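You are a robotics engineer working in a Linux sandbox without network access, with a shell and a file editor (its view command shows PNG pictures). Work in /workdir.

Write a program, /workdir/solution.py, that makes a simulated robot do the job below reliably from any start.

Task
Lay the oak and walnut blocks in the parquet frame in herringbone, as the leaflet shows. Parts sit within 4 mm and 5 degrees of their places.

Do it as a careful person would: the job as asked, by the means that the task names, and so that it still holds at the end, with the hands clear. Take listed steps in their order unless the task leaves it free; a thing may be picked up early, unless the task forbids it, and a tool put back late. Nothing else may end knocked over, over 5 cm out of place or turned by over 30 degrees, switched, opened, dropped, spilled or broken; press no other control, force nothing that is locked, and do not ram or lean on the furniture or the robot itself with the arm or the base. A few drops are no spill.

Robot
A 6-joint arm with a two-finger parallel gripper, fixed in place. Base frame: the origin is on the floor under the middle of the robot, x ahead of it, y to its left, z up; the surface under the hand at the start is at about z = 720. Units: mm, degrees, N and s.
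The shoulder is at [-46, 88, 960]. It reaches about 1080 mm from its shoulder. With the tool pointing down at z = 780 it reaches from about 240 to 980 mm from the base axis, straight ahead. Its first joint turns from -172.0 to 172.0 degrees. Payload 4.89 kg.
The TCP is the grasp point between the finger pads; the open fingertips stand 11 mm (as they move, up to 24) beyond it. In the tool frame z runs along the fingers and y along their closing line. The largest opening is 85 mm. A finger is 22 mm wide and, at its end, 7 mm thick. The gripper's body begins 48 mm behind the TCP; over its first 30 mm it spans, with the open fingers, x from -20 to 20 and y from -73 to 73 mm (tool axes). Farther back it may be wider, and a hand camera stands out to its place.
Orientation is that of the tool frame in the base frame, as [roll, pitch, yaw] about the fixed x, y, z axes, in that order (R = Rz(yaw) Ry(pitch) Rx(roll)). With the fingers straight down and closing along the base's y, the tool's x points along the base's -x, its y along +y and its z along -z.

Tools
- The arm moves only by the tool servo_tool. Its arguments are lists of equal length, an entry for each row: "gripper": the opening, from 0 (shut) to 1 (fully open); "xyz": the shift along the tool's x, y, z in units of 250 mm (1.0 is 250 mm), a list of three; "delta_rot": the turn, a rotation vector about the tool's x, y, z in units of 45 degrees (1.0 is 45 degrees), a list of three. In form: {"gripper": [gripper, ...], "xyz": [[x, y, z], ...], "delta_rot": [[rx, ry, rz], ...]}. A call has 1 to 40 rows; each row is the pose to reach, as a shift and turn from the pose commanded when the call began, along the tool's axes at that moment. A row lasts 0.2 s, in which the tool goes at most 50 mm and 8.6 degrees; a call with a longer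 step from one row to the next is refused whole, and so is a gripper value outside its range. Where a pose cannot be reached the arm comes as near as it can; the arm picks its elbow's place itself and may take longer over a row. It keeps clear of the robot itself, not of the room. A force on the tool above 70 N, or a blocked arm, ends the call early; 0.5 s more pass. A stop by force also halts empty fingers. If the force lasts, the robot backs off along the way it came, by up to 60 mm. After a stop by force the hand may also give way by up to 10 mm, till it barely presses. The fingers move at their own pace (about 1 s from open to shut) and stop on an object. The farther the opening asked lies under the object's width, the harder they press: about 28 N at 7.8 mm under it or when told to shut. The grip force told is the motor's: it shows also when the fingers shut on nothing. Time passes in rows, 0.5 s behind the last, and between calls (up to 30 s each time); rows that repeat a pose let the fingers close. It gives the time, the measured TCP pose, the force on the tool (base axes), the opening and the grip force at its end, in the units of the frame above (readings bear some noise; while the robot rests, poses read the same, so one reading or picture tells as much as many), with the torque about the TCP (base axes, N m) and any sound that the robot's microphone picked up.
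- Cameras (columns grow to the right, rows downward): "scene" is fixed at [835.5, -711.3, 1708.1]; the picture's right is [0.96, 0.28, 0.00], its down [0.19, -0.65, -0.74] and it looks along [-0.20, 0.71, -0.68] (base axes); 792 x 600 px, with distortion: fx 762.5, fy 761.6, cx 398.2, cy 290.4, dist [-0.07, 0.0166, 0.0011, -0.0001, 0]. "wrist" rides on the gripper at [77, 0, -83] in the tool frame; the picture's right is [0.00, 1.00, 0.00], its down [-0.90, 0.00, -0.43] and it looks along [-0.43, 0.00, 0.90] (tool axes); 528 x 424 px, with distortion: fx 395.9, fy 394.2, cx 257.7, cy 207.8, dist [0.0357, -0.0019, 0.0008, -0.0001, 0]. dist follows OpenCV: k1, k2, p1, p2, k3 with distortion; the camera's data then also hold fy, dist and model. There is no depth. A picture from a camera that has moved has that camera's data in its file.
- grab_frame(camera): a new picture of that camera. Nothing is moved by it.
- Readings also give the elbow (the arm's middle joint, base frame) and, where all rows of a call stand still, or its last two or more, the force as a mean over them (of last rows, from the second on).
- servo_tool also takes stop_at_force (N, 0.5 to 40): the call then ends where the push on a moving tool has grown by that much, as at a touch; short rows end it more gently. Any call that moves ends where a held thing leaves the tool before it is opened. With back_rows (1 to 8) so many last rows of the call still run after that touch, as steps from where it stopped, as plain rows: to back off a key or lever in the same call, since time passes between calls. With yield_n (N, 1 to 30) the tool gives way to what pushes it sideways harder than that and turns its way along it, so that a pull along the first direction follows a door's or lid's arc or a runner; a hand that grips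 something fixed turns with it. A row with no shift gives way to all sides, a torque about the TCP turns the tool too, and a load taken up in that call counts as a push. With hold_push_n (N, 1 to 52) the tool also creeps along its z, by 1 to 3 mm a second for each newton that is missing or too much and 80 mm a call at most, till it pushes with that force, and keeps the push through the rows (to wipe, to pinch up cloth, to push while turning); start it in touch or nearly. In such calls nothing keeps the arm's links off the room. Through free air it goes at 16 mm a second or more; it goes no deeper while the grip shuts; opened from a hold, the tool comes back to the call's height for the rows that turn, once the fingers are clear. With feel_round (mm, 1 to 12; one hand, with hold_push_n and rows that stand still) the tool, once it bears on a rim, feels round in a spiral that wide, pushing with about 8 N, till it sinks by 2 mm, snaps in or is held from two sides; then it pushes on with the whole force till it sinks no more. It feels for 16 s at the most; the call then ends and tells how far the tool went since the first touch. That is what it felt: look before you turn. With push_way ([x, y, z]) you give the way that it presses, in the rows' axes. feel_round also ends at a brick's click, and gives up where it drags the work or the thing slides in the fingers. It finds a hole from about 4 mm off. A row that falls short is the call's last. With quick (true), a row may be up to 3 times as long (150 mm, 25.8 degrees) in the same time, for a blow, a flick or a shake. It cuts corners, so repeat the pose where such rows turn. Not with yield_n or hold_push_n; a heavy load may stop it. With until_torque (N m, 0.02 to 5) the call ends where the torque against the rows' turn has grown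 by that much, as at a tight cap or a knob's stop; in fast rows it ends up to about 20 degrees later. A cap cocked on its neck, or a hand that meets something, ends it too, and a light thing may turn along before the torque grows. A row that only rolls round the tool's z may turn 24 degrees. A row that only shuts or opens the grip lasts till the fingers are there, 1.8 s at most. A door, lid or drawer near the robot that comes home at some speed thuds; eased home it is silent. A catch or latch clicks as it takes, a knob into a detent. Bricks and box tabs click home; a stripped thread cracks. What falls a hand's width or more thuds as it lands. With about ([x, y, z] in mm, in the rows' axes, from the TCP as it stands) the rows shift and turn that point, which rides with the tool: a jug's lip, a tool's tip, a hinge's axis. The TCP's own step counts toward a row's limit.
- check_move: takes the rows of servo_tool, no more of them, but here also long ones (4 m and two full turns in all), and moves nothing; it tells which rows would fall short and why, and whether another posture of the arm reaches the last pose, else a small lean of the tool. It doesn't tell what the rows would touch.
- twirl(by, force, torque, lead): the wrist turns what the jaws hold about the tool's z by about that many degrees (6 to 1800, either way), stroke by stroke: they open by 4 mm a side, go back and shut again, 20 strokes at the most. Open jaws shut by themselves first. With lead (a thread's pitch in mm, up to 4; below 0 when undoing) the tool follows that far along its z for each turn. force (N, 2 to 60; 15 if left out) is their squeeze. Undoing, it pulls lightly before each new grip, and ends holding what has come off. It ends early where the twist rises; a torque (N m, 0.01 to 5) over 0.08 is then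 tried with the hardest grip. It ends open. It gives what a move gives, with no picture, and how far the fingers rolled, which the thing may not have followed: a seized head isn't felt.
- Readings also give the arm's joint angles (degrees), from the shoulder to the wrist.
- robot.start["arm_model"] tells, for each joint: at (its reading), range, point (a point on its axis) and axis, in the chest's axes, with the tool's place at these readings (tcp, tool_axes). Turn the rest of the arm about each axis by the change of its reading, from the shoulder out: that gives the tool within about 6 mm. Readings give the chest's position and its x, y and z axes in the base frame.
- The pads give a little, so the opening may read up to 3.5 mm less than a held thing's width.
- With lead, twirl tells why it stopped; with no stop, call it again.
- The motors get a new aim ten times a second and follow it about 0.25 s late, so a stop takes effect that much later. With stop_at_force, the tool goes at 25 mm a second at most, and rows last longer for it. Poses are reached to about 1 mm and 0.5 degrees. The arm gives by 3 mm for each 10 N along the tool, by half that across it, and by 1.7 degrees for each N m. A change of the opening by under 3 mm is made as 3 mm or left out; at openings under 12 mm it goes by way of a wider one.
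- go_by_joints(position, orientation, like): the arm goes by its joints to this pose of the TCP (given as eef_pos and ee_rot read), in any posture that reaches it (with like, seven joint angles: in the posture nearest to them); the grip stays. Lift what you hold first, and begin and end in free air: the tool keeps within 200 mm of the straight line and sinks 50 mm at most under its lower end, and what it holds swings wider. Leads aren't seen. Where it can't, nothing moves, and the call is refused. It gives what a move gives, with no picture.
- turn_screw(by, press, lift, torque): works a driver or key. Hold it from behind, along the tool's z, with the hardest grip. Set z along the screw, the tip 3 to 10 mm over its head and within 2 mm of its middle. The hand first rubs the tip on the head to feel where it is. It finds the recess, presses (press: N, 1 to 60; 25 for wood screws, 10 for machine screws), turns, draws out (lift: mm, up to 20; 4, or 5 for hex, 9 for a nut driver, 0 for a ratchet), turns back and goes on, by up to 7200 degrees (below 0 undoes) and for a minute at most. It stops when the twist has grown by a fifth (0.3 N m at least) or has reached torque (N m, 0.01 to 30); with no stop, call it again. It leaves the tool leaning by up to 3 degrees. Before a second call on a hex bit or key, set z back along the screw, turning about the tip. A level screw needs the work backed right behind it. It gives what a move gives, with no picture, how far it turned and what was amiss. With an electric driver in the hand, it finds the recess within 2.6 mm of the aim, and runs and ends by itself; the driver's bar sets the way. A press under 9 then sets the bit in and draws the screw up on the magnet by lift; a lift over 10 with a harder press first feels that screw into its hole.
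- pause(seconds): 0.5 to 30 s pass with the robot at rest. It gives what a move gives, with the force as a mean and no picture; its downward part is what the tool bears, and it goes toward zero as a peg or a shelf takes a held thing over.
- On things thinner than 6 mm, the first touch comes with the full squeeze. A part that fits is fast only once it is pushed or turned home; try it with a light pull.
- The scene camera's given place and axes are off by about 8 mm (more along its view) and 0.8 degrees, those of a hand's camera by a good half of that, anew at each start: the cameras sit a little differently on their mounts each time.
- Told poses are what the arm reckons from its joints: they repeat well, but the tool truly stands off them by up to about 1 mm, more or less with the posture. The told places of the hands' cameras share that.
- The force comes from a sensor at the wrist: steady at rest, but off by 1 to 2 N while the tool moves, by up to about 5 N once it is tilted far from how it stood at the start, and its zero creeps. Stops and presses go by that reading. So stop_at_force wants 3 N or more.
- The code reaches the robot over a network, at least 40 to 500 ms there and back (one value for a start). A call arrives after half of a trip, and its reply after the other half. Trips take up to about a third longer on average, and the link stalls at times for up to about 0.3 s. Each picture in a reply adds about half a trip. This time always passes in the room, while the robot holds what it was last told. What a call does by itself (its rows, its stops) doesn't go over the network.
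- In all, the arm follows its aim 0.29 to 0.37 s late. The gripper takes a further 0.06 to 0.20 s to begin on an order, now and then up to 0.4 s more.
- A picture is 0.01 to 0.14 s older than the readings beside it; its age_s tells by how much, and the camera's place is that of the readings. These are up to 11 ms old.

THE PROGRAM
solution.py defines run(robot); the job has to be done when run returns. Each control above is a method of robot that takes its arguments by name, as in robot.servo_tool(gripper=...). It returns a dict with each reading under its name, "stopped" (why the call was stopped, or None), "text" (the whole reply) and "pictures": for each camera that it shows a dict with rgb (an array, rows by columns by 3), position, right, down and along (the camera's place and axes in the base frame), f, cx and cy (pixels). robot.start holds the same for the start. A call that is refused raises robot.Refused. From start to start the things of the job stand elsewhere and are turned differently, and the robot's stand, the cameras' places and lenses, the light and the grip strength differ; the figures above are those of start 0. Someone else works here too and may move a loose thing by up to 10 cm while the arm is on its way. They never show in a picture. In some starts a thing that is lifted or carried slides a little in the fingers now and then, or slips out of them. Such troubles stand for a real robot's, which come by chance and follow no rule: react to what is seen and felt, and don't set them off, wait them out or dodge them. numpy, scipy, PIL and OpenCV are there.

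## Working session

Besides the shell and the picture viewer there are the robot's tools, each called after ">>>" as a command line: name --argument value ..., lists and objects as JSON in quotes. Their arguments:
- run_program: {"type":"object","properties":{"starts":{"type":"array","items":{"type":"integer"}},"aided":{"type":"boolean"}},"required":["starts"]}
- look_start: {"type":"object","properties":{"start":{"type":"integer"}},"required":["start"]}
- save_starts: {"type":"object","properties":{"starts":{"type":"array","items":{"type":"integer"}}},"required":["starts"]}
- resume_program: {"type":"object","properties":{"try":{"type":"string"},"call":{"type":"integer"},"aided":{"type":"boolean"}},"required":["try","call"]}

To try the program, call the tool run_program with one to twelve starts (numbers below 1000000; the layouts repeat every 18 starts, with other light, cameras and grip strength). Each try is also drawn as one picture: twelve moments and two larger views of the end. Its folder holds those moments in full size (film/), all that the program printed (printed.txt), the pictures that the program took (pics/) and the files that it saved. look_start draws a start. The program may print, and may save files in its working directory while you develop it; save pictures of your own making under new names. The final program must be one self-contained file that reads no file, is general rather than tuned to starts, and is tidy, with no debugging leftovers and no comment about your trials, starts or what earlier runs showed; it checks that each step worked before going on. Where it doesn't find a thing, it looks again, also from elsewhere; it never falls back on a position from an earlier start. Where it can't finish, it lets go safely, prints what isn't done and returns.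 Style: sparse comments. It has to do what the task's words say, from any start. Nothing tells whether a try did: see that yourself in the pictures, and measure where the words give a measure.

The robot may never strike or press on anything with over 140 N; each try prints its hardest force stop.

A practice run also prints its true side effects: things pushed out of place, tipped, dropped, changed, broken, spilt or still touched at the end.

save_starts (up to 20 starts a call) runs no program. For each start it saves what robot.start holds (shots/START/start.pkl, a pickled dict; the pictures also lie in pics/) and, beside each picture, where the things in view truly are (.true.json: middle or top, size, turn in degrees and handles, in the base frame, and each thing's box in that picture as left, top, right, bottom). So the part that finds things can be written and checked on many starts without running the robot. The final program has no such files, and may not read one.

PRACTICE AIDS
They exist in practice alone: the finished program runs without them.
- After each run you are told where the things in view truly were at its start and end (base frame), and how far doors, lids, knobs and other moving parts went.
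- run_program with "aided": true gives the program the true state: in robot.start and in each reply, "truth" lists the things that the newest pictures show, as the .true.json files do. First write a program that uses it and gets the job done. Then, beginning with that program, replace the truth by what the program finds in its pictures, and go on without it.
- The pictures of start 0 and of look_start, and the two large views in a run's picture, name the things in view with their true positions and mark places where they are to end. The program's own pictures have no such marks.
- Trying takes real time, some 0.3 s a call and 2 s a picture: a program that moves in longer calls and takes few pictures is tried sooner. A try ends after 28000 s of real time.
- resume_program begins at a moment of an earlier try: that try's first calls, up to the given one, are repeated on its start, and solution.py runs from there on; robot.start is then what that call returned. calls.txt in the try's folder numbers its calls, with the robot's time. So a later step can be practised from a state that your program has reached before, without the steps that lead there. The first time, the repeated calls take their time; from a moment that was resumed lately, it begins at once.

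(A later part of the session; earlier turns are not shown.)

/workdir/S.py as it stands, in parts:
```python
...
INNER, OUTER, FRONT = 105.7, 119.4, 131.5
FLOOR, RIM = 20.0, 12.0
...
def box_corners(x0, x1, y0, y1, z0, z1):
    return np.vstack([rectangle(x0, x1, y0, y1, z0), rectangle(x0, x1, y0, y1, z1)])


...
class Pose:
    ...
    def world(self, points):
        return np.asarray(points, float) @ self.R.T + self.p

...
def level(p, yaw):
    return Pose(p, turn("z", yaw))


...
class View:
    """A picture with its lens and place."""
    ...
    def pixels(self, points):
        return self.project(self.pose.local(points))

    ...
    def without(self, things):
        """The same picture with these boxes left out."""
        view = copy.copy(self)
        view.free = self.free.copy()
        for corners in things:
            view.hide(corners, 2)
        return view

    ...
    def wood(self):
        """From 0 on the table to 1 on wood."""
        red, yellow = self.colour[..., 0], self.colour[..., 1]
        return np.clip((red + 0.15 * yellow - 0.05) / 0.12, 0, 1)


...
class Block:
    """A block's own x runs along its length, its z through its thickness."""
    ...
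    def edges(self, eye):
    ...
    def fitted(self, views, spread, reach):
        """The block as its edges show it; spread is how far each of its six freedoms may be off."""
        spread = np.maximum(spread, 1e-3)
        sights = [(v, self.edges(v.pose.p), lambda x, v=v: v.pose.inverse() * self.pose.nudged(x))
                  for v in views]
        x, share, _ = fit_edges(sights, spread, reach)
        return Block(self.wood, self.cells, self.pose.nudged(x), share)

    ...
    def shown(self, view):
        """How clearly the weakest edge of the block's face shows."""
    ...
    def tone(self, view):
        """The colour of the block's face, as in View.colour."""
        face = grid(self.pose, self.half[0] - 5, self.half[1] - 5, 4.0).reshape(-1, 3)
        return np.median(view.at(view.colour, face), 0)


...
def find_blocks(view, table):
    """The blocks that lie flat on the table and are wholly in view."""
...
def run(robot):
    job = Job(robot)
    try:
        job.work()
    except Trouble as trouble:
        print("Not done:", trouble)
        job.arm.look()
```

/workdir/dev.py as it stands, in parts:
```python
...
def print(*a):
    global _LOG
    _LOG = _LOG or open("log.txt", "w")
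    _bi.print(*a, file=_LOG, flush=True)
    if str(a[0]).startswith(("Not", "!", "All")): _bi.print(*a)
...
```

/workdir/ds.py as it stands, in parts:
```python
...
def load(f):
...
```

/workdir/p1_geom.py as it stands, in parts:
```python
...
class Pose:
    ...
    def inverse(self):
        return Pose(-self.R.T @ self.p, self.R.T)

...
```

```bash
cd /workdir && cat p5_job.py
```

```text
# ---------------------------------------------------------------- the bench

class Bench:
    """What is known of the table: the frame, the loose blocks and what the hand must avoid."""

    def __init__(self, arm):
        self.arm = arm
        self.frame = self.leaflet = self.wall = None
        self.loose, self.laid, self.ground = [], [], []

    @property
    def table(self):
        return self.frame.p[2] - FLOOR

    def frame_box(self):
        return self.frame.world(box_corners(-OUTER, OUTER, -FRONT, OUTER, -FLOOR, RIM))

    def leaflet_box(self):
        half = LEAFLET_WIDTH / 2
        sheet = rectangle(-half, half, 0, LEAFLET_HEIGHT) @ turn("x", LEAFLET_SLOPE).T
        return self.leaflet.world(np.vstack([rectangle(-half, half, 0, 190), sheet[2:]]))

    def fixtures(self):
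        return [self.frame_box()] + ([self.leaflet_box()] if self.leaflet else [])

    def in_place(self, slot):
        """The slot's block as it lies when all are snug toward the far left corner."""
        wood, column, row, cells = slot
        across, deep = (cells, 1) if wood == "oak" else (1, cells)
        middle = [(column + across / 2) * CELL - INNER, INNER - (row + deep / 2) * CELL, THICK / 2]
        return Block(wood, cells, self.frame * level(middle, 0 if wood == "oak" else 90))

    def laid_boxes(self):
        return [self.in_place(slot).corners(1.0) for slot in self.laid]

    def note_blocks(self, view):
        """Brings the list of loose blocks up to date with a picture."""
        view = view.without(self.fixtures())
        found = [b for b in find_blocks(view, self.table) if self.on_bench(b.pose.p)]
        wood = view.wood()

        def gone(old):
            if any(gap(old.footprint(), new.footprint()) < -6 for new in found):
                return True
            face = grid(old.pose, old.half[0] - 6, old.half[1] - 6, 5.0).reshape(-1, 3)
            return np.mean(view.sees(face) & (view.at(wood, face) < 0.3)) > 0.3

        self.loose = [old for old in self.loose if not gone(old)] + found
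        self.ground += [b.pose.p[:2] for b in found]
        return found

    def on_bench(self, p):
        x, y, _ = self.frame.local(p)
        return abs(x) < 650 and -260 < y < 480

    def on_known_ground(self, p):
        points = np.vstack([self.frame_box()[:4, :2]] + self.ground).astype(np.float32)
        return cv2.pointPolygonTest(cv2.convexHull(points), (float(p[0]), float(p[1])), True) > -3

    def headroom(self, p, heading, lean=0.0, opening=GRIP_OPENING, held=None):
        """The room between the hand and the leaflet or the wall."""
        y = opening / 2
        balls = [(0, 0, -85, 43), (0, 0, -135, 43), (0, 0, -185, 45), (0, 0, -245, 60), (-40, 0, -90, 30),
                 (78, 0, -92, 31)]
        for side in (-1, 1):
            balls += [(0, side * (y + 3), 14, 12), (0, side * (y + 8), -12, 16), (0, side * (34 + y / 2), -45, 21)]
        if held:
            balls += [(*held.pose.world([k * (held.half[0] - 17), 0, 0]), 24) for k in (-1, 0, 1)]
        balls = np.array(balls, float)
        points, room = Pose(p, tool_axes(heading, lean)).world(balls[:, :3]), np.full(len(balls), 500.0)
        if self.leaflet:
            q = self.leaflet.local(points) @ turn("x", LEAFLET_SLOPE)
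            nearest = np.clip(q, [-LEAFLET_WIDTH / 2, 0, 0], [LEAFLET_WIDTH / 2, LEAFLET_HEIGHT, 0])
            room = np.linalg.norm(q - nearest, axis=1)
        if self.wall:
            room = np.minimum(room, self.wall.local(points)[:, 0])
        return float((room - balls[:, 3]).min())

    def outlines(self, but=None):
        return ([b.footprint() for b in self.loose if b is not but] + [box[:4] for box in self.fixtures()])

    def best_grip(self, block, others=None):
        """Where and how turned to take the block from above: (point, heading), or None."""
        others = self.outlines(block) if others is None else others
        others = [o for o in others if np.linalg.norm(o[:, :2] - block.pose.p[:2], axis=1).min() < 260]
        rim = self.frame_box()[:4]
        top = block.pose.world([0, 0, THICK / 2])
        best, choice = -np.inf, None
        for quarter in range(0, 4, 1 if block.cells == 1 else 2):
            heading = block.pose.yaw + 90 * quarter
            for shift in ([0], [0, -8, 8, -15, 15], [0, -8, 8, -16, 16, -24, 24, -30, 30])[block.cells - 1]:
                point = top + shift * way(heading)
                if not all(self.arm.reaches(point + z * UP, heading) for z in (15, 80)):
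                    continue
                hand, y = level(point, heading), GRIP_OPENING / 2
                room = [gap(hand.world(rectangle(-11, 11, s * 19, s * (y + 7))), o) for s in (-1, 1) for o in others]
                if block.pose.p[2] < self.table + THICK:
                    room += [gap(hand.world(rectangle(-9, 9, s * 19, s * (y + 14))), rim) for s in (-1, 1)]
                room = min(room + [8.0])
                head = min(self.headroom(point + z * UP, heading) for z in (16, 48, 80))
                if room < 1.5 or head < 8:
                    continue
                score = (room + min(head, 35) / 4 - abs(shift) / 5
                         - abs(wrap(heading - self.arm.azimuth(point))) / 60)
                if score > best:
                    best, choice = score, (point, heading)
        return choice

    def touch_pose(self, top):
        """The least lean at which the fingertips can press on that point: (TCP, heading, lean), or None."""
        azimuth = self.arm.azimuth(top)
        for lean in (0, 12, 18, 24, 30, 36, 42):
            for heading in azimuth + np.array([0, -20, 20, -45, 45, -90, 90]):
                tip = [11 if lean else 0, 0, tip_length(TOUCH_OPENING)]
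                p = top - tool_axes(heading, lean) @ tip
                if all(self.arm.reaches(p + z * UP, heading, lean)
                       and self.headroom(p + z * UP, heading, lean, TOUCH_OPENING) > 8 for z in (-3, 45)):
                    return p, heading, lean
        return None

    def slides(self, block):
        """Straight slides of the block, the shortest first, each with the blocks in its way."""
        shape = block.footprint()
        things = [(b, b.footprint()) for b in self.loose if b is not block]
        things += [(None, box[:4]) for box in self.fixtures()]
        things = [(b, o, min(5.0, gap(shape, o) - 0.5)) for b, o in things]
        for length in range(15, 170, 12):
            for angle in range(0, 360, 15):
                step = length * way(angle)
                if not self.on_known_ground(block.pose.p + step):
                    continue
                swept = cv2.convexHull(np.vstack([shape, shape + step[:2]]).astype(np.float32))[:, 0]
                hits = [b for b, o, need in things if gap(swept, o) < need]
                if None not in hits:
                    yield step, swept, hits

    def plan_slide(self, block):
        """Which block to slide, and how, so that this one can be gripped."""
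        def can_slide(b, step):
            pose = self.touch_pose(b.pose.world([0, 0, THICK / 2]))
            return pose and all(self.arm.reaches(pose[0] + k * step, *pose[1:])
                                and self.headroom(pose[0] + k * step, *pose[1:], TOUCH_OPENING) > 8
                                for k in (0.33, 0.67, 1))

        def frees(step, without):
            moved = Block(block.wood, block.cells, Pose(block.pose.p + step * (1 - 7 / flat(step)), block.pose.R))
            others = [b.footprint() for b in self.loose if b is not block and b not in without]
            return self.best_grip(moved, others + [box[:4] for box in self.fixtures()]) and can_slide(block, step)

        slides = list(self.slides(block))
        for step, _, hits in slides:
            if not hits and frees(step, []):
                return block, step
        for step, swept, hits in sorted(slides, key=lambda s: len(s[2])):
            if hits and frees(step, hits):
                for aside, _, more in self.slides(hits[0]):
                    if not more and gap(swept, hits[0].footprint() + aside[:2]) > 14 and can_slide(hits[0], aside):
                        return hits[0], aside
        return None


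# ---------------------------------------------------------------- the job

class Job:
    def __init__(self, robot):
        self.arm = Arm(robot)
        self.bench = Bench(self.arm)
        self.held = None

    @property
    def frame(self):
        return self.bench.frame

    def travel(self, p, heading, lean=0.0, opening=None):
        """Goes there above the blocks, round the leaflet if need be."""
        arm, bench = self.arm, self.bench
        opening = arm.opening if opening is None else opening
        start, wide = (arm.aim.p, arm.heading, arm.lean), max(opening, arm.opening)
        goal = (np.asarray(p, float), heading, lean)
        front = -self.frame.R[:, 1]

        def room(route):
            return min(bench.headroom(*pose, wide, self.held)
                       for a, b in zip([start] + route, route) for pose in arm.between(a, b, 12))

        def toward_robot(pose, distance, turned):
            return arm.within_reach(pose[0] + distance * front, turned[2]), turned[1], turned[2]

        routes = [[goal]]
        for distance in (0, 70, 140, 210):
            routes += [[toward_robot(goal, distance, goal), goal], [toward_robot(start, distance, start), goal],
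                       [toward_robot(start, distance, start), toward_robot(goal, distance, goal), goal]]
        enough = min(25, bench.headroom(*start, wide, self.held), bench.headroom(*goal, wide, self.held)) - 2
        route = next((r for r in routes if room(r) >= enough), None) or max(routes, key=room)
        for stop in route:
            arm.go(*stop, opening=opening, step=28 if self.held else 42)
        if np.linalg.norm(arm.tool.p - goal[0]) > 6:
            raise Trouble("the arm fell short")
        arm.trust_reading()

    def rise(self, z):
        arm = self.arm
        if arm.aim.p[2] < z:
            arm.go(arm.within_reach(at_height(arm.aim.p, z), arm.lean), step=25, rest=0)

    def look_over(self, point, height, heading=None):
        """A picture with the point near its middle, from about that height above the table."""
        heading = self.arm.azimuth(point) if heading is None else heading
        p = at_height(point, self.bench.table + height) - way(heading) * (0.3 * height - 35)
        p = self.arm.within_reach(p)
        for _ in range(30):
            if self.bench.headroom(p, heading, 0, 85, self.held) > 20:
                break
            p = self.arm.within_reach(p + 0.08 * at_height(self.frame.world([0, -100, 0]) - p, 0))
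        self.travel(p, heading, opening=None if self.held else 85)
        return self.arm.look()

    # ------------------------------------------------------------ getting to know the bench

    def find_frame(self):
        arm, bench = self.arm, self.bench
        ahead = np.array([550.0, 100.0, TABLE + FLOOR])
        arm.go(at_height(arm.aim.p, max(arm.aim.p[2], TABLE + 290)), opening=85)
        guess, score, label = spot_frame(arm.look_from_afar(), ahead, 650)
        places = [guess.p] * int(score > 0.6) + [ahead + [0, y, 0] for y in (0, 250, -250)]
        for place in places:
            azimuth = arm.azimuth(place)
            arm.go(arm.within_reach(at_height(place, TABLE + 300) - 70 * way(azimuth)), azimuth, 0)
            guess, score, label = spot_frame(arm.look(), place, 250)
            if score < 0.6 or label < 0.1:
                guess, score, label = spot_frame(arm.look_from_afar(), ahead, 650)
            if score > 0.6 and label > 0.1:
                bench.frame = guess
                return
        raise Trouble("the frame was not found")

    def feel_height(self, point, heading):
        """The height of what lies under the fingertips, or None."""
        arm, tip = self.arm, tip_length(TOUCH_OPENING)
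        arm.go(point + (tip + 14) * UP, heading, 0, TOUCH_OPENING, step=25)
        if arm.go(point + (tip - 8) * UP, step=1.6, guard=3.5, rest=0):
            return arm.tool.p[2] - tip
        return None

    def measure_frame(self):
        arm, bench = self.arm, self.bench
        heading = self.frame.yaw + 90
        self.travel(self.frame.p + 110 * UP, heading, opening=TOUCH_OPENING)
        floor = self.feel_height(self.frame.p, heading)
        self.rise(self.frame.p[2] + 110)
        if floor is None:
            raise Trouble("the frame's floor was not felt")
        bench.frame = Pose(at_height(self.frame.p, floor), self.frame.R)
        views = [self.look_over(self.frame.p, height, heading + turned)
                 for height, turned in ((220, 90), (230, 0), (180, -90))]
        frame, mount, share = calibrate(views, self.frame, arm.mount)
        print("frame", frame.p.round(1), round(frame.yaw, 2), mount.p.round(1), round(share, 2))  # DEV
        if share < 0.7:
            raise Trouble("the frame's edges do not fit the pictures")
        bench.frame, arm.mount = frame, mount

    def survey(self):
        arm, bench = self.arm, self.bench
        views = []
        for x, y in ((0, -90), (310, -130), (300, 60), (-310, -130), (-300, 60)):
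            self.travel(arm.within_reach(self.frame.world([x, y, 290])), self.frame.yaw + 90, opening=85)
            views.append(arm.look())
        leaflet, strength = find_leaflet(views, self.frame)
        bench.leaflet = leaflet if strength > 0.1 else bench.leaflet
        wall, strength = find_wall(views[3:], self.frame)
        bench.wall = wall if strength > 0.1 else bench.wall
        for view in views:
            bench.note_blocks(view)
        print("survey", len(bench.loose), self.frame.local(leaflet.p).round(), round(strength, 2))  # DEV

    def check_frame(self):
        bench = self.bench
        view = self.look_over(self.frame.world([0, -10, 0]), 215, self.frame.yaw + 90)
        frame, share, _ = fit_frame([view.without(bench.laid_boxes())], self.frame, (5, 5, 2))
        print("  frame", self.frame.local(frame.p)[:2].round(1), round(frame.yaw - self.frame.yaw, 2), round(share, 2))  # DEV
        bench.frame = frame
        bench.note_blocks(view)

    # ------------------------------------------------------------ taking a block

    def choose(self, wood, cells):
        bench = self.bench
        for _ in range(2):
            fitting = [b for b in bench.loose if (b.wood, b.cells) == (wood, cells)]
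            if fitting:
                return min(fitting, key=lambda b: flat(b.pose.p - self.frame.p) + (0 if bench.best_grip(b) else 1000))
            self.survey()
        raise Trouble("no such block is in sight")

    def see_again(self, block, view):
        """The block as a new picture shows it, or None if it is no longer there."""
        for found in self.bench.note_blocks(view):
            if (found.wood, found.cells) == (block.wood, block.cells) and flat(found.pose.p - block.pose.p) < 12:
                return found
        return None

    def slide(self, block):
        """Draws a block along the table under a light press, to where it can be gripped."""
        arm, bench = self.arm, self.bench
        block = self.see_again(block, self.look_over(block.pose.p, 170))
        if block is None or bench.best_grip(block):
            return
        plan = bench.plan_slide(block)
        if plan is None:
            raise Trouble(f"the {block} cannot be reached")
        block, step = plan
        p, heading, lean = bench.touch_pose(block.pose.world([0, 0, THICK / 2]))
        print("  slide", block, block.pose.p.round(), step.round(), lean)  # DEV
        self.travel(p + 45 * UP, heading, lean, TOUCH_OPENING)
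        arm.go(p + 8 * UP, step=20)
        if arm.go(p - 5 * UP, step=1.6, guard=3.5, rest=0) and abs(arm.tool.p[2] - p[2]) < 4:
            arm.go(arm.aim.p - 2.2 * UP)
            arm.go(arm.aim.p + step, step=5, guard=12)
        arm.go(arm.aim.p + 45 * UP, step=20)
        bench.loose.remove(block)
        bench.note_blocks(self.look_over(block.pose.p + step, 170))

    def take(self, wood, cells):
        arm, bench = self.arm, self.bench
        for _ in range(10):
            block = self.choose(wood, cells)
            grip = bench.best_grip(block)
            if grip is None:
                self.slide(block)
                continue
            self.travel(grip[0] + 80 * UP, grip[1], opening=GRIP_OPENING)
            seen = self.see_again(block, arm.look())
            if seen is None:
                print("  not there", block, block.pose.p.round())  # DEV
                bench.loose = [b for b in bench.loose if b is not block]
                bench.note_blocks(self.look_over(block.pose.p, 280))
                continue
            grip = bench.best_grip(seen)
            if grip and self.grip(seen, *grip):
                return
        raise Trouble("the block could not be gripped")

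    def grip(self, block, point, heading):
        arm, tip = self.arm, tip_length(CELL)
        if abs(wrap(heading - arm.heading)) > 20:
            self.travel(point + 80 * UP, heading, opening=GRIP_OPENING)
        arm.go(point + (tip + 22) * UP, heading, 0, GRIP_OPENING)
        arm.trust_reading()
        touched = arm.go(point + (tip - GRIP_DEPTH) * UP, step=5, guard=5)
        if not touched:
            arm.fingers(0)
        width = arm.reading["grip_width"]
        print("  grip", block, block.pose.p.round(1), round(block.share, 2), touched, width, (arm.tool.p - arm.aim.p).round(1))  # DEV
        if touched or abs(width - CELL) > 3:
            arm.fingers(GRIP_OPENING)
            self.rise(point[2] + 80)
            return False
        middle = arm.tool.local(block.pose.p)
        self.held = Block(block.wood, block.cells, Pose([middle[0], 0, middle[2]], np.diag([-1.0, 1, -1])))
        self.bench.loose = [b for b in self.bench.loose if b is not block]
        arm.carrying = True
        return True

    # ------------------------------------------------------------ laying it

    def see_held(self, view):
        """Measures how the block sits in the fingers."""
        held = self.held
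        seen = Block(held.wood, held.cells, view.tool * held.pose).fitted([view], [8, 1, 5, 1.5, 8, 1], 40)
        change = held.pose.inverse() * view.tool.inverse() * seen.pose
        angles = Rotation.from_matrix(change.R).as_rotvec(degrees=True)
        print("  held", change.p.round(1), angles.round(2), round(seen.share, 2))  # DEV
        if seen.share > 0.5:
            held.pose = held.pose.nudged([change.p[0], 0, change.p[2] * (abs(change.p[2]) > 1.5),
                                          0, angles[1] * (abs(angles[1]) > 1.5), 0])

    def hand_for(self, middle, heading):
        """The TCP and lean that put the held block level, with its middle there."""
        tool = level(middle, heading) * self.held.pose.inverse()
        return tool.p, heading, float(np.degrees(np.arcsin(tool.R[:, 2] @ way(heading))))

    def snug(self, direction, distance):
        """Slides the held block until it touches; gives how far it went."""
        arm = self.arm
        start = arm.aim.p
        touched = arm.go(start + direction * distance, step=0.6, guard=3, rest=0)
        went = float((arm.tool.p - start) @ direction)
        print("   snug", touched, round(went, 1), (self.frame.R.T @ arm.force).round(1))  # DEV
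        return went

    def lay(self, slot):
        arm, bench = self.arm, self.bench
        wood, column, row, cells = slot
        place = bench.in_place(slot).pose
        carry = self.frame.p[2] + THICK + 16 + THICK / 2
        headings = [place.yaw + a for a in (0, 180)]
        heading = min(headings, key=lambda h: abs(wrap(h - arm.azimuth(place.p))))
        arm.go(at_height(arm.aim.p, self.hand_for(at_height(place.p, carry), heading)[0][2]), step=15)
        self.travel(*self.hand_for(at_height(place.p, carry), heading))
        view = arm.look()
        self.see_held(view)
        in_hand = Block(wood, cells, view.tool * self.held.pose).corners(2)
        frame, share, doubt = fit_frame([view.without(bench.laid_boxes() + [in_hand])], self.frame, (1.5, 1.5, 0.3))
        print("  hover", self.frame.local(frame.p)[:2].round(1), round(frame.yaw - self.frame.yaw, 2), round(share, 2), doubt.round(2))  # DEV
        place = bench.in_place(slot).pose
        heading = place.yaw + 180 * round((heading - place.yaw) / 180)
        left, far = -self.frame.R[:, 0], self.frame.R[:, 1]
        at_right = column + (cells if wood == "oak" else 1) == 6
        at_near = row + (1 if wood == "oak" else cells) == 6
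        hemmed = any(s[1] == column + 1 and s[0] == wood == "walnut" for s in bench.laid) and column == 0
        play = 3.0
        middle = place.p - play * far + (play if hemmed else -play) * left
        arm.go(*self.hand_for(middle + 26 * UP, heading), step=12)
        arm.trust_reading()
        print("   yaw", round(wrap(bearing(arm.tool.R[:, 1]) - 90 - heading), 2))  # DEV
        if arm.go(self.hand_for(middle + 16 * UP, heading)[0], step=3, guard=5):
            raise Trouble("something lies in the block's place")
        if hemmed:
            arm.go(arm.aim.p - (play + 1.0) * left, step=1)
        if at_right:
            self.snug(left, play + 2.5)
        if at_near:
            self.snug(far, play + 2.5)
        low = self.frame.p[2] + THICK + 1.0 + tip_length(CELL)
        touched = arm.go(at_height(arm.aim.p, low), step=1.5, guard=6)
        print("   down", touched, round(arm.tool.p[2] - low, 1), (self.frame.R.T @ arm.force).round(1))  # DEV
        if not at_right:
            self.snug(left, (1 if hemmed else play) + 2.5)
        if not at_near:
            self.snug(far, play + 2.5)
        print("   at", (self.frame.R.T @ (arm.tool.world(self.held.pose.p) - place.p)).round(1))  # DEV
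        self.release()
        arm.go(arm.aim.p + 16 * UP, step=8, rest=0)
        top = self.feel_height(place.p + THICK / 2 * UP, heading)
        print("   top", top and round(top - self.frame.p[2], 1))  # DEV
        self.rise(self.frame.p[2] + 90)
        bench.laid.append(slot)

    def release(self):
        self.arm.carrying, self.held = False, None
        self.arm.fingers(GRIP_OPENING)

    def work(self):
        self.find_frame()
        self.measure_frame()
        self.survey()
        for slot in PATTERN:
            print(slot, self.arm.reading["time"])  # DEV
            self.take(slot[0], slot[3])
            self.lay(slot)
            self.check_frame()


def run(robot):
    job = Job(robot)
    try:
        job.work()
    except Trouble as trouble:
        print("Not done:", trouble)
        job.arm.look()
```

>>> run_program --starts '[0]'

```text
start 0: the program ran to its end; ended at 751 s after 424 calls; force stops 0; side effects: none; picture: runs/007_start0/film.png
truly, at the start (base frame, mm): short oak block middle [433.0, 412.0, 730.0], turned 143.0 degrees; square oak block middle [320.0, 630.0, 730.0], turned -88.0 degrees; long walnut block middle [747.0, 106.0, 730.0], turned -48.0 degrees; long walnut block middle [830.0, -1.0, 730.0], turned 49.0 degrees; long walnut block middle [762.0, 185.0, 730.0], turned -60.0 degrees; short walnut block middle [710.0, 18.0, 730.0], turned -52.0 degrees; square walnut block middle [981.0, 264.0, 730.0], turned 141.0 degrees; square oak block middle [617.0, 561.0, 730.0], turned 83.0 degrees; short oak block middle [504.0, 621.0, 730.0], turned -116.0 degrees; long oak block middle [261.0, 489.0, 730.0], turned -58.0 degrees; long oak block middle [519.0, 733.0, 730.0], turned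 -50.0 degrees; long oak block middle [711.0, 437.0, 730.0], turned 129.0 degrees; long oak block middle [529.0, 492.0, 730.0], turned -153.0 degrees; square walnut block middle [828.0, 351.0, 730.0], turned -51.0 degrees; short walnut block middle [928.0, 146.0, 730.0], turned -48.0 degrees; long walnut block middle [821.0, 259.0, 730.0], turned -40.0 degrees
truly, at the end (base frame, mm): short oak block middle [610.0, 431.0, 750.0], turned 136.0 degrees; square oak block middle [722.0, 321.0, 750.0], turned 136.0 degrees; long walnut block middle [524.0, 368.0, 750.0], turned 46.0 degrees; long walnut block middle [625.0, 221.0, 750.0], turned 46.0 degrees; long walnut block middle [574.0, 369.0, 750.0], turned 46.0 degrees; short walnut block middle [660.0, 357.0, 750.0], turned 46.0 degrees; square walnut block middle [550.0, 245.0, 750.0], turned 136.0 degrees; square oak block middle [573.0, 418.0, 750.0], turned 46.0 degrees; short oak block middle [685.0, 308.0, 750.0], turned 136.0 degrees; long oak block middle [550.0, 294.0, 750.0], turned 136.0 degrees; long oak block middle [499.0, 293.0, 750.0], turned 136.0 degrees; long oak block middle [649.0, 296.0, 750.0], turned 136.0 degrees; long oak block middle [599.0, 295.0, 750.0], turned 136.0 degrees; square walnut block middle [697.0, 345.0, 750.0], turned -44.0 degrees; short walnut block middle [587.0, 233.0, 750.0], turned 46.0 degrees; long walnut block middle [623.0, 369.0, 750.0], turned 46.0 degrees
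```

```bash
cd /workdir && ls runs/007_start0 && cat runs/007_start0/log.txt | grep -v '\[pic'
```

```text
calls.txt
film
film.png
log.txt
pics
printed.txt
shots.pkl
solution.py
frame [600.1 317.  740.3] -44.61 [ 75.3  -6.6 -79.9] 0.93
survey 16 [  5. 256. -20.] 0.23
('oak', 0, 0, 2) 40.5
  not there short oak block [433. 411. 730.]
  not there short oak block [433. 412. 730.]
  not there short oak block [433. 412. 730.]
  not there short oak block [433. 413. 730.]
  not there short oak block [433. 412. 730.]
  not there short oak block [433. 412. 730.]
  not there short oak block [433. 412. 730.]
  not there short oak block [433. 412. 730.]
  not there short oak block [433. 412. 730.]
  grip short oak block [433.7 411.9 730.3] 1.0 False 34.7 [ 0.3 -0.1 -0.1]
  held [ 0.5  0.1 -1.4] [0.07 0.2  0.47] 0.72
  hover [0.2 0. ] -0.11 0.93 [0.12 0.18 0.1 ]
   yaw 0.01
   down False 0.1 [-0.1  0.3  0.1]
   snug True 2.1 [-0.4 -0.1  0.3]
   snug True 3.5 [-0.7 -0.6 -0.4]
   at [0.6 0.2 8. ]
   top 19.8
  frame [-0.9 -0.1] 0.22 0.88
('oak', 0, 1, 1) 134.3
  grip square oak block [616.2 561.4 730.3] 0.88 False 34.7 [0.3 0.3 0.2]
  held [ 3.1 -0.6 -2.8] [-0.3  -1.09  0.32] 0.68
  hover [-0.   0.5] -0.04 0.96 [0.1  0.26 0.14]
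   yaw 0.09
   down False -0.5 [-0.5 -0.3  0.4]
   snug True 0.1 [ 0.1 -0.4  0.6]
   snug True 3.5 [ 0.4 -1.1 -0.3]
   at [2.9 0.7 4.4]
   top 20.0
  frame [-0.1 -0.1] 0.07 0.88
('walnut', 1, 1, 3) 169.3
  grip long walnut block [762.5 184.7 730.3] 0.92 False 34.7 [ 0.3 -0.2  0.4]
  held [ 0.1 -0.1 -1. ] [ 0.34 -0.27  0.  ] 0.97
  hover [ 0.5 -0. ] -0.01 0.76 [0.09 0.5  0.13]
   yaw -0.08
   down False 0.4 [-0.9 -0.2 -0.1]
   snug True 2.9 [ 0.7 -0.1  0.1]
   snug True 4.2 [ 1.4 -1.  -0.4]
   at [0.5 1.1 7.2]
   top 20.0
  frame [-0.2  0.4] -0.04 0.88
('walnut', 2, 0, 3) 206.2
  grip long walnut block [821.4 258.9 730.3] 0.92 False 34.7 [-0.1  0.4 -0.2]
  held [ 0.2 -0.2 -1.5] [-0.19 -0.51  0.31] 0.97
  hover [ 0.9 -0.6] 0.24 1.0 [0.15 0.27 0.15]
   yaw 0.16
   down False 0.0 [-0.9 -0.3  0. ]
   snug True 2.3 [ 1.5 -0.5  0.4]
   snug True 3.0 [ 0.7 -1.3 -0.2]
   at [0.7 0.  6.5]
   top 20.0
  frame [ 0.3 -0.2] -0.03 0.87
('walnut', 0, 2, 3) 241.6
  grip long walnut block [747.  105.7 730.3] 0.95 False 0.0 [0.1 0.3 0.5]
  not there long walnut block [747. 106. 730.]
  grip long walnut block [832.6 117.8 730.3] 0.96 False 34.7 [0.3 0.2 0.3]
  held [ 0.4 -0.3 -0.8] [-0.1   0.42  0.24] 0.97
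  hover [0. 0.] 0.0 1.0 [0.41 1.5  0.28]
   yaw 0.19
   down False -0.4 [-0.6  0.1  0.1]
   snug True 0.8 [ 1.4 -0.4  0.1]
   snug True 4.0 [ 0.5 -1.3 -1.3]
   at [0.1 1.6 7.3]
   top 20.0
  frame [-0.  -0.1] -0.01 0.87
('walnut', 3, 0, 2) 296.8
  grip short walnut block [710.8  17.7 730.3] 0.97 False 34.7 [0.1 0.3 0. ]
  held [ 0.9 -0.1 -1.8] [0.17 0.1  0.46] 0.85
  hover [ 0.4 -0.1] -0.1 0.94 [0.12 0.18 0.1 ]
   yaw -0.2
   down False -0.3 [-0.8  0.   0.8]
   snug True 3.1 [0.6 0.3 0.1]
   snug True 3.7 [-0.  -1.  -0.5]
   at [0.2 0.8 6.1]
   top 20.2
  frame [0.  0.4] 0.12 0.89
('walnut', 4, 0, 1) 333.7
  grip square walnut block [828.7 350.3 730.3] 0.81 False 34.7 [0.1 0.1 0.1]
  held [ 3.4 -0.7 -4.7] [-0.3  -3.46  0.25] 0.84
  hover [ 1.1 -0.4] -0.17 0.95 [0.18 0.23 0.15]
   yaw 0.08
   down False 0.4 [-0.6 -0.1  0.2]
   snug True 3.6 [-0.7  0.   0.5]
   snug False 5.6 [-0.5 -0.6  0.3]
   at [-0.4  2.3  3. ]
   top 20.0
  frame [-0.4 -0. ] 0.19 0.87
('oak', 5, 0, 1) 368.7
  grip square oak block [320.9 630.2 730.3] 0.81 False 34.7 [ 0.6  0.8 -0.4]
  held [ 2.9 -0.5 -3.6] [ 0.07 -0.47  0.36] 0.93
  hover [ 0.5 -1.1] -0.01 0.85 [0.15 0.19 0.18]
   yaw -0.0
   snug True 2.8 [0.6 0.1 1.1]
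   down False 0.1 [2.8 0.5 1.9]
   snug True 2.2 [ 0.4 -0.1  0.9]
   at [ 2.1 -0.8  4.3]
   top 20.0
  frame [-0.3 -0.3] 0.03 0.84
('oak', 4, 1, 2) 407.2
  grip short oak block [504.2 621.  730.3] 0.93 False 34.7 [0.2 0.2 0.3]
  held [ 0.9  0.  -1.2] [0.16 0.17 0.55] 0.87
  hover [ 0.3 -0.2] -0.07 0.96 [0.19 0.15 0.15]
   yaw 0.27
   snug True 3.1 [-0.6  0.6 -0.5]
   down False 0.2 [-0.3  0.   0. ]
   snug True 2.5 [ 0.1 -0.9  0.3]
   at [-0.1  0.   8.1]
   top 20.0
  frame [-0.1  0.4] 0.04 0.85
('oak', 3, 2, 3) 444.6
  grip long oak block [711.1 437.1 730.3] 1.0 False 34.7 [-0.1 -0.2  0. ]
  held [ 0.3 -0.1 -0.4] [0.01 0.68 0.36] 0.93
  hover [-0.5 -0.2] -0.0 1.0 [0.38 0.38 0.24]
   yaw 0.22
   snug True 3.4 [ 0.8  0.5 -0.7]
   down False -0.2 [-0.5  0.2 -0.4]
   snug True 2.8 [ 0.4 -1.1 -0.2]
   at [-0.1 -0.2  7.7]
   top 20.1
  frame [-0.4  0.1] 0.04 0.87
('oak', 2, 3, 3) 481.1
  grip long oak block [529.1 492.4 730.3] 1.0 False 34.7 [ 0.5 -0.3  0.2]
  held [ 0.3 -0.1 -0.3] [0.14 0.17 0.46] 0.85
  hover [ 0.4 -0.4] -0.07 1.0 [0.33 0.08 0.1 ]
   yaw 0.08
   down False 0.3 [-0.8 -0.1  0.3]
   snug True 2.9 [-0.4 -0.5 -0.4]
   snug True 2.6 [ 0.3 -0.6 -0.6]
   at [-0.1 -0.   7.4]
   top 20.0
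  frame [ 0.3 -0.4] -0.01 0.82
('oak', 1, 4, 3) 516.8
  grip long oak block [261.1 488.8 730.3] 1.0 False 34.7 [0.4 0.4 0.6]
  held [ 0.8 -0.1 -0.5] [-0.16  0.31  0.19] 0.81
  hover [ 0.2 -0. ] -0.24 0.99 [0.25 0.06 0.08]
   yaw 0.09
   down False 0.1 [-1.2 -0.  -0.1]
   snug True 3.4 [ 0.1  0.3 -0.3]
   snug True 3.5 [ 0.4 -0.3 -0.4]
   at [-0.2  0.8  7.2]
   top 19.9
  frame [0.1 0.2] 0.02 0.85
('oak', 0, 5, 3) 556.8
  grip long oak block [519.6 733.4 730.3] 1.0 False 34.7 [0.1 0.  0.1]
  held [ 0.5 -0.  -0.4] [0.12 0.55 0.45] 0.74
  hover [-0.4 -0.1] -0.15 0.85 [0.45 0.24 0.19]
   yaw 0.17
   snug True 4.0 [-1.1 -1.5 -0.4]
   down False 0.7 [-1.2  0.2 -0.1]
   snug True 3.7 [-0.4 -0.5 -0.2]
   at [-0.4  1.   8.2]
   top 20.0
  frame [-0.2  0.1] 0.04 0.78
('walnut', 3, 5, 1) 597.6
  slide square walnut block [981. 264. 730.] [-49. -13.   0.] 12
  slide square walnut block [961. 260. 730.] [-38.  10.   0.] 12
  slide square walnut block [942. 265. 730.] [-14.   4.   0.] 12
  grip square walnut block [930.4 267.5 730.3] 0.81 False 34.7 [ 0.4  0.1 -0.5]
  held [ 3.5 -0.6 -3.7] [-0.29 -2.91  0.26] 0.91
  hover [-0.4 -0.4] -0.04 0.98 [0.16 0.06 0.09]
   yaw 0.14
   snug False 5.7 [-0.6  0.1 -0.5]
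   down False -0.4 [-0.9 -0.2  0.4]
   snug True 3.9 [ 0.5 -0.2 -0.1]
   at [-0.8  2.4  4.6]
   top 20.1
  frame [ 0.2 -0.1] 0.0 0.77
('walnut', 4, 4, 2) 678.6
  grip short walnut block [928.1 146.1 730.3] 0.86 False 34.7 [-0.  -0.1 -0.4]
  held [ 1.2 -0.1 -1.9] [-0.26 -0.29  0.7 ] 0.84
  hover [ 0.  -0.3] -0.19 0.93 [0.15 0.05 0.08]
   yaw -0.07
   snug False 4.7 [-0.7 -0.9 -0.7]
   down False -0.8 [-1.6 -1.  -0.2]
   snug True 2.0 [-1.3 -1.1  0. ]
   at [1.  1.8 6. ]
   top 20.0
  frame [0.1 0. ] -0.03 0.79
('walnut', 5, 3, 3) 714.1
  grip long walnut block [ 8.307e+02 -7.000e-01  7.303e+02] 0.91 False 34.7 [ 0.2  0.3 -0.2]
  held [-0.3 -0.2 -1.1] [0.1  0.14 0.37] 0.97
  hover [-0.2 -0.6] -0.16 1.0 [0.25 0.09 0.13]
   yaw -0.14
   snug True 4.5 [-0.1 -0.1 -0.3]
   snug True 4.2 [-0.7 -1.3 -0.9]
   down False 0.3 [-0.6 -0.3  0.4]
   at [-0.9  0.6  8.5]
   top 20.0
  frame [0.  0.2] -0.14 0.88
```

View /workdir/runs/007_start0/film.png

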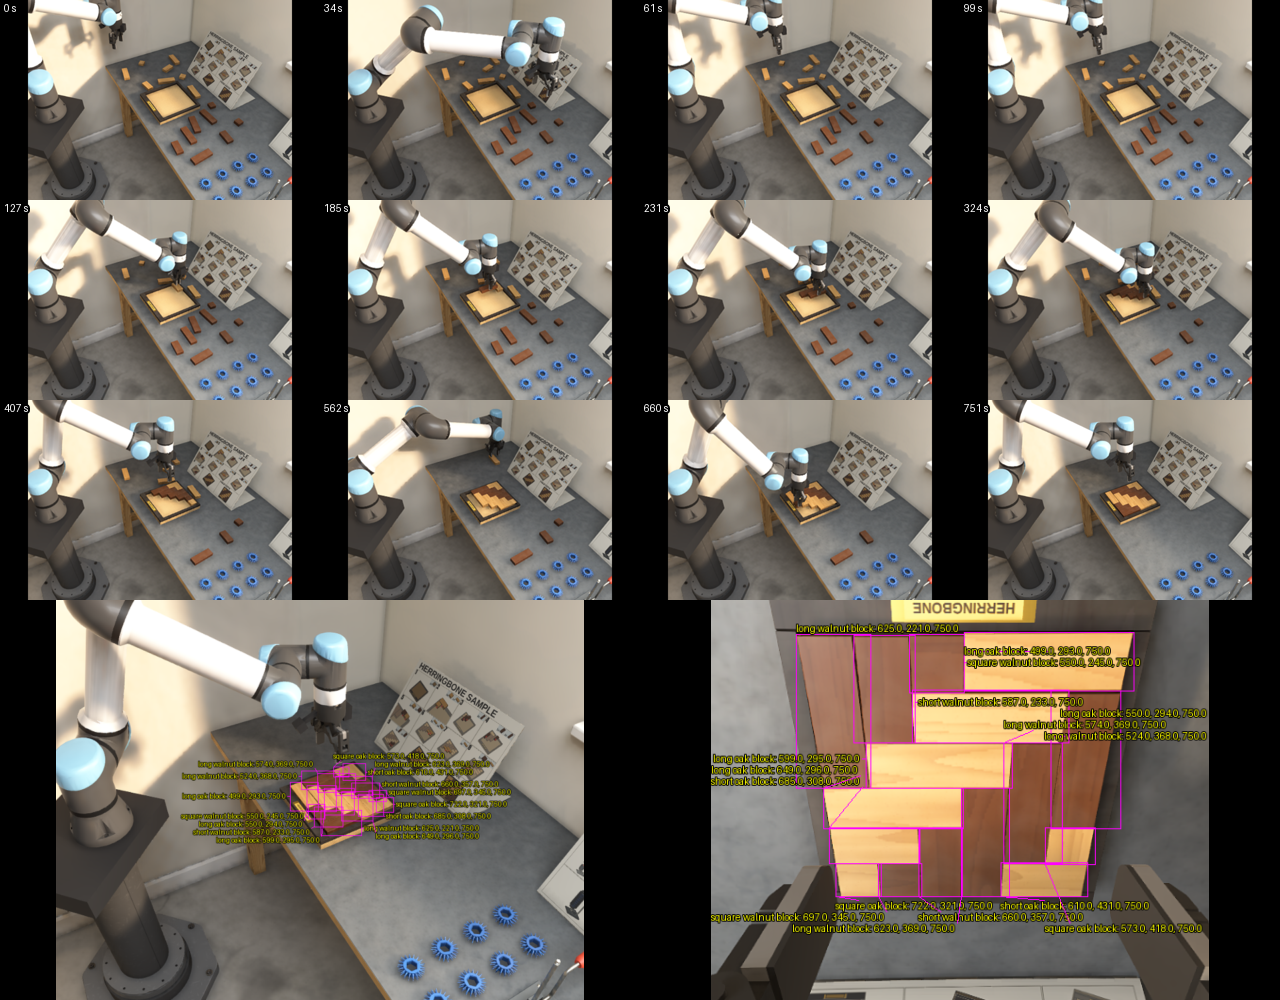

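```bash
cd /workdir && cat > rs.py <<'EOF'
import pickle, glob, cv2, numpy as np
from S import *
def shots(run):
    d = glob.glob(f'runs/{run}*')[0] if not run.startswith('runs') else run
    return pickle.load(open(d+'/shots.pkl','rb'))
def P(q): return q and Pose(*q)
def view(s):
    rgb = cv2.imdecode(s['rgb'], 1)
    pic = dict(rgb=rgb, f=s['f'][0], fy=s['f'][1], cx=s['c'][0], cy=s['c'][1], dist=s['dist'])
    return View(pic, P(s['pose']), P(s['tool']), s['opening'])
def draw_block(img, v, b, col=(0,255,0), sc=1):
    for a, c, _ in b.edges(v.pose.p):
        p = (v.pixels(b.pose.world([a, c]))+0.5)*sc-0.5
        cv2.line(img, tuple((p[0]*16).round().astype(int)), tuple((p[1]*16).round().astype(int)), col, 1, cv2.LINE_AA, 4)
def img(v, sc=1, mask=False):
    a = v.rgb.copy()
    if mask: a[v.free < 0.5] *= 0.6
    return cv2.resize(a.astype('u1'), None, fx=sc, fy=sc, interpolation=cv2.INTER_CUBIC)
def save(name, ims, cols=3):
    while len(ims) % cols: ims.append(np.zeros_like(ims[0]))
    cv2.imwrite('v/'+name+'.png', np.vstack([np.hstack(ims[k:k+cols]) for k in range(0,len(ims),cols)])[..., ::-1])
def sheet(run, idx, name='a', cols=3, sc=1):
    S = shots(run); ims=[]
    for i in idx:
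        a = img(view(S[i]), sc); cv2.putText(a, str(i), (5,20), 0, 0.7, (255,0,255), 2); ims.append(a)
    save(name, ims, cols)
EOF
grep -n 'pic\|not there' runs/007_start0/log.txt | head -40
python3 - <<'EOF'
from rs import *
S = shots('007')
ims=[]
for i in (9,11,27):
    s=S[i]; v=view(s); fr=P(s['frame'])
    v=v.without([fr.world(box_corners(-OUTER, OUTER, -FRONT, OUTER, -FLOOR, RIM))])
    a=img(v,1,True)
    b=Block('oak',2,level([433,412,730.3],143)).fitted([v],[5,5,0,0,0,12],14)
    print(b.share,b.shown(v),b.tone(v), find_blocks(v,720.3))
    draw_block(a,v,b)
    ims+= [a]
    ims+= [np.dstack([v.wood()*255]*3).astype('u1')]
save('a',ims,2)
EOF
```

```text
1:      [pic 0]
2:      [pic 1]
3:      [pic 2]
4:      [pic 3]
6:      [pic 4]
7:      [pic 5]
8:      [pic 6]
9:      [pic 7]
10:      [pic 8]
13:      [pic 9]
14:  not there short oak block [433. 411. 730.]
15:      [pic 10]
16:      [pic 11]
17:  not there short oak block [433. 412. 730.]
18:      [pic 12]
19:      [pic 13]
20:  not there short oak block [433. 412. 730.]
21:      [pic 14]
22:      [pic 15]
23:  not there short oak block [433. 413. 730.]
24:      [pic 16]
25:      [pic 17]
26:  not there short oak block [433. 412. 730.]
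27:      [pic 18]
28:      [pic 19]
29:  not there short oak block [433. 412. 730.]
30:      [pic 20]
31:      [pic 21]
32:  not there short oak block [433. 412. 730.]
33:      [pic 22]
34:      [pic 23]
35:  not there short oak block [433. 412. 730.]
36:      [pic 24]
37:      [pic 25]
38:  not there short oak block [433. 412. 730.]
39:      [pic 26]
40:      [pic 27]
42:      [pic 28]
51:      [pic 29]
54:      [pic 30]
1.0 0.38708412647247314 [0.18295981 0.3403017 ] []
1.0 0.38932210206985474 [0.1820459  0.33576828] []
1.0 0.4482012391090393 [0.18052496 0.33708847] []
```

View /workdir/v/a.png

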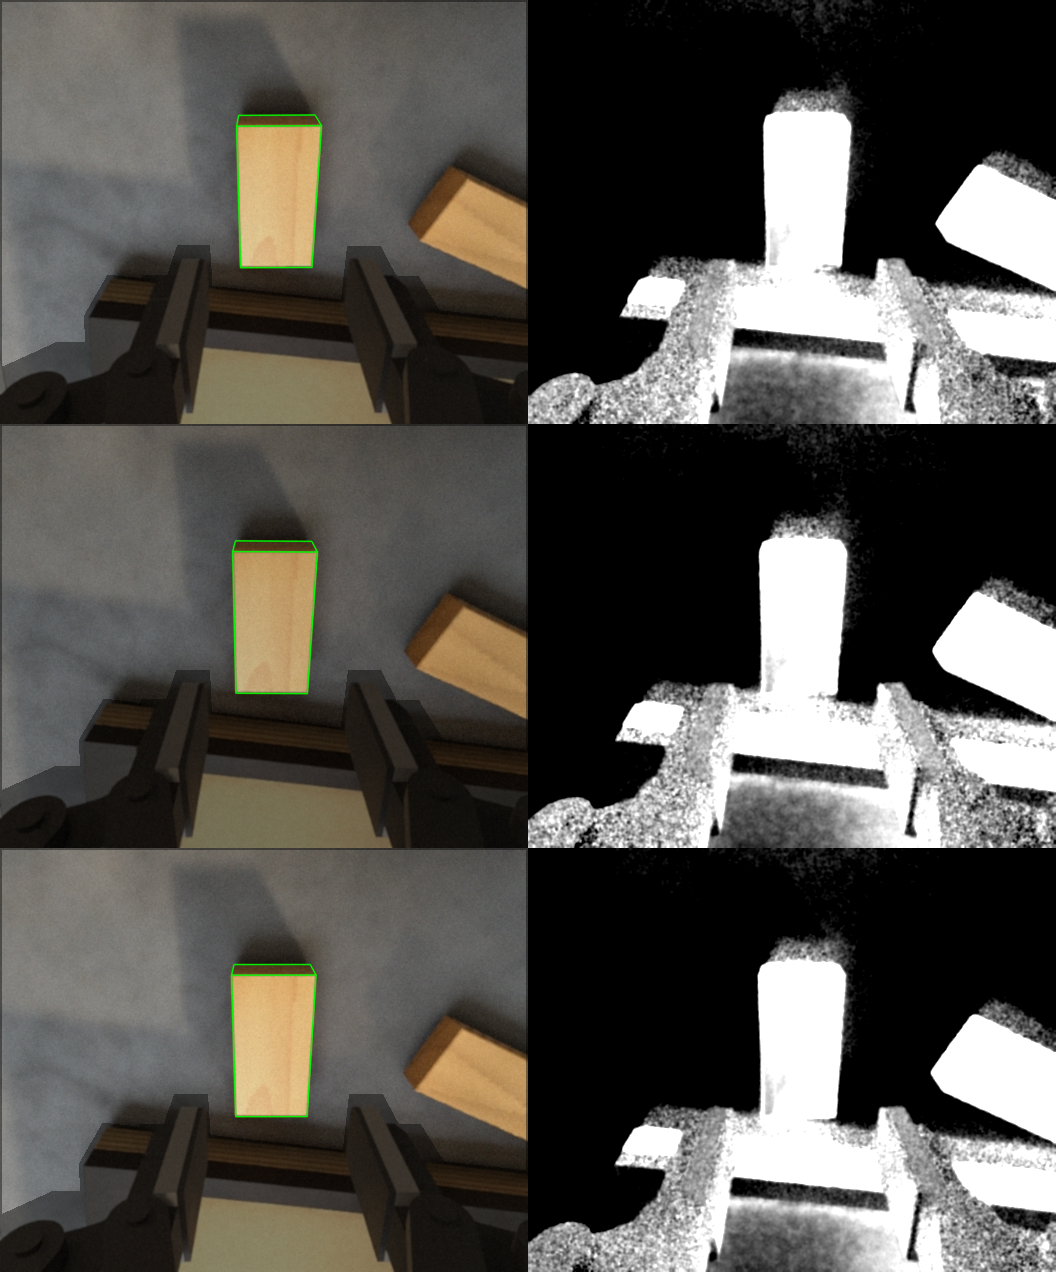

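```bash
cd /workdir && python3 - <<'EOF'
from rs import *
S = shots('007')
ims=[]
for i,s in enumerate(S):
    if s['held']:
        v=view(s); w,c,p=s['held']
        b=Block(w,c,v.tool*P(p))
        if len(ims)<6 and (c==1 or len(ims) in (0,2)):
            a=img(v,2); draw_block(a,v,b,sc=2); ims.append(a[150:750,260:760].copy())
        # x only
        f=b.fitted([v],[8,1,0.3,0.3,0.3,1],40)
        ch=b.pose.inverse()*f.pose
        print(i,w,c,ch.p.round(1),round(f.share,2))
save('a',ims,3)
EOF
```

```text
28 oak 2 [ 0.1 -0.2 -0.2] 0.63
31 oak 1 [ 1.2 -0.1 -0. ] 0.58
34 walnut 3 [-0.2 -0.2 -0.6] 0.78
37 walnut 3 [-0.3 -0.2 -0.8] 0.79
43 walnut 3 [ 0.3 -0.3 -0.7] 0.97
46 walnut 2 [ 0.3 -0.1 -0.8] 0.78
49 walnut 1 [-0.5 -0.1 -0.2] 0.65
52 oak 1 [ 0.7 -0.1 -0.2] 0.52
55 oak 2 [ 0.4 -0.1 -0.5] 0.8
58 oak 3 [ 0.3 -0.1 -0.4] 0.93
61 oak 3 [ 0.3 -0.1 -0.3] 0.85
64 oak 3 [ 0.7 -0.1 -0.4] 0.81
67 oak 3 [ 0.5 -0.  -0.3] 0.72
76 walnut 1 [ 0.4 -0.2 -0.2] 0.71
79 walnut 2 [ 0.5 -0.1 -0.7] 0.71
82 walnut 3 [-0.5 -0.2 -0.7] 0.97
```

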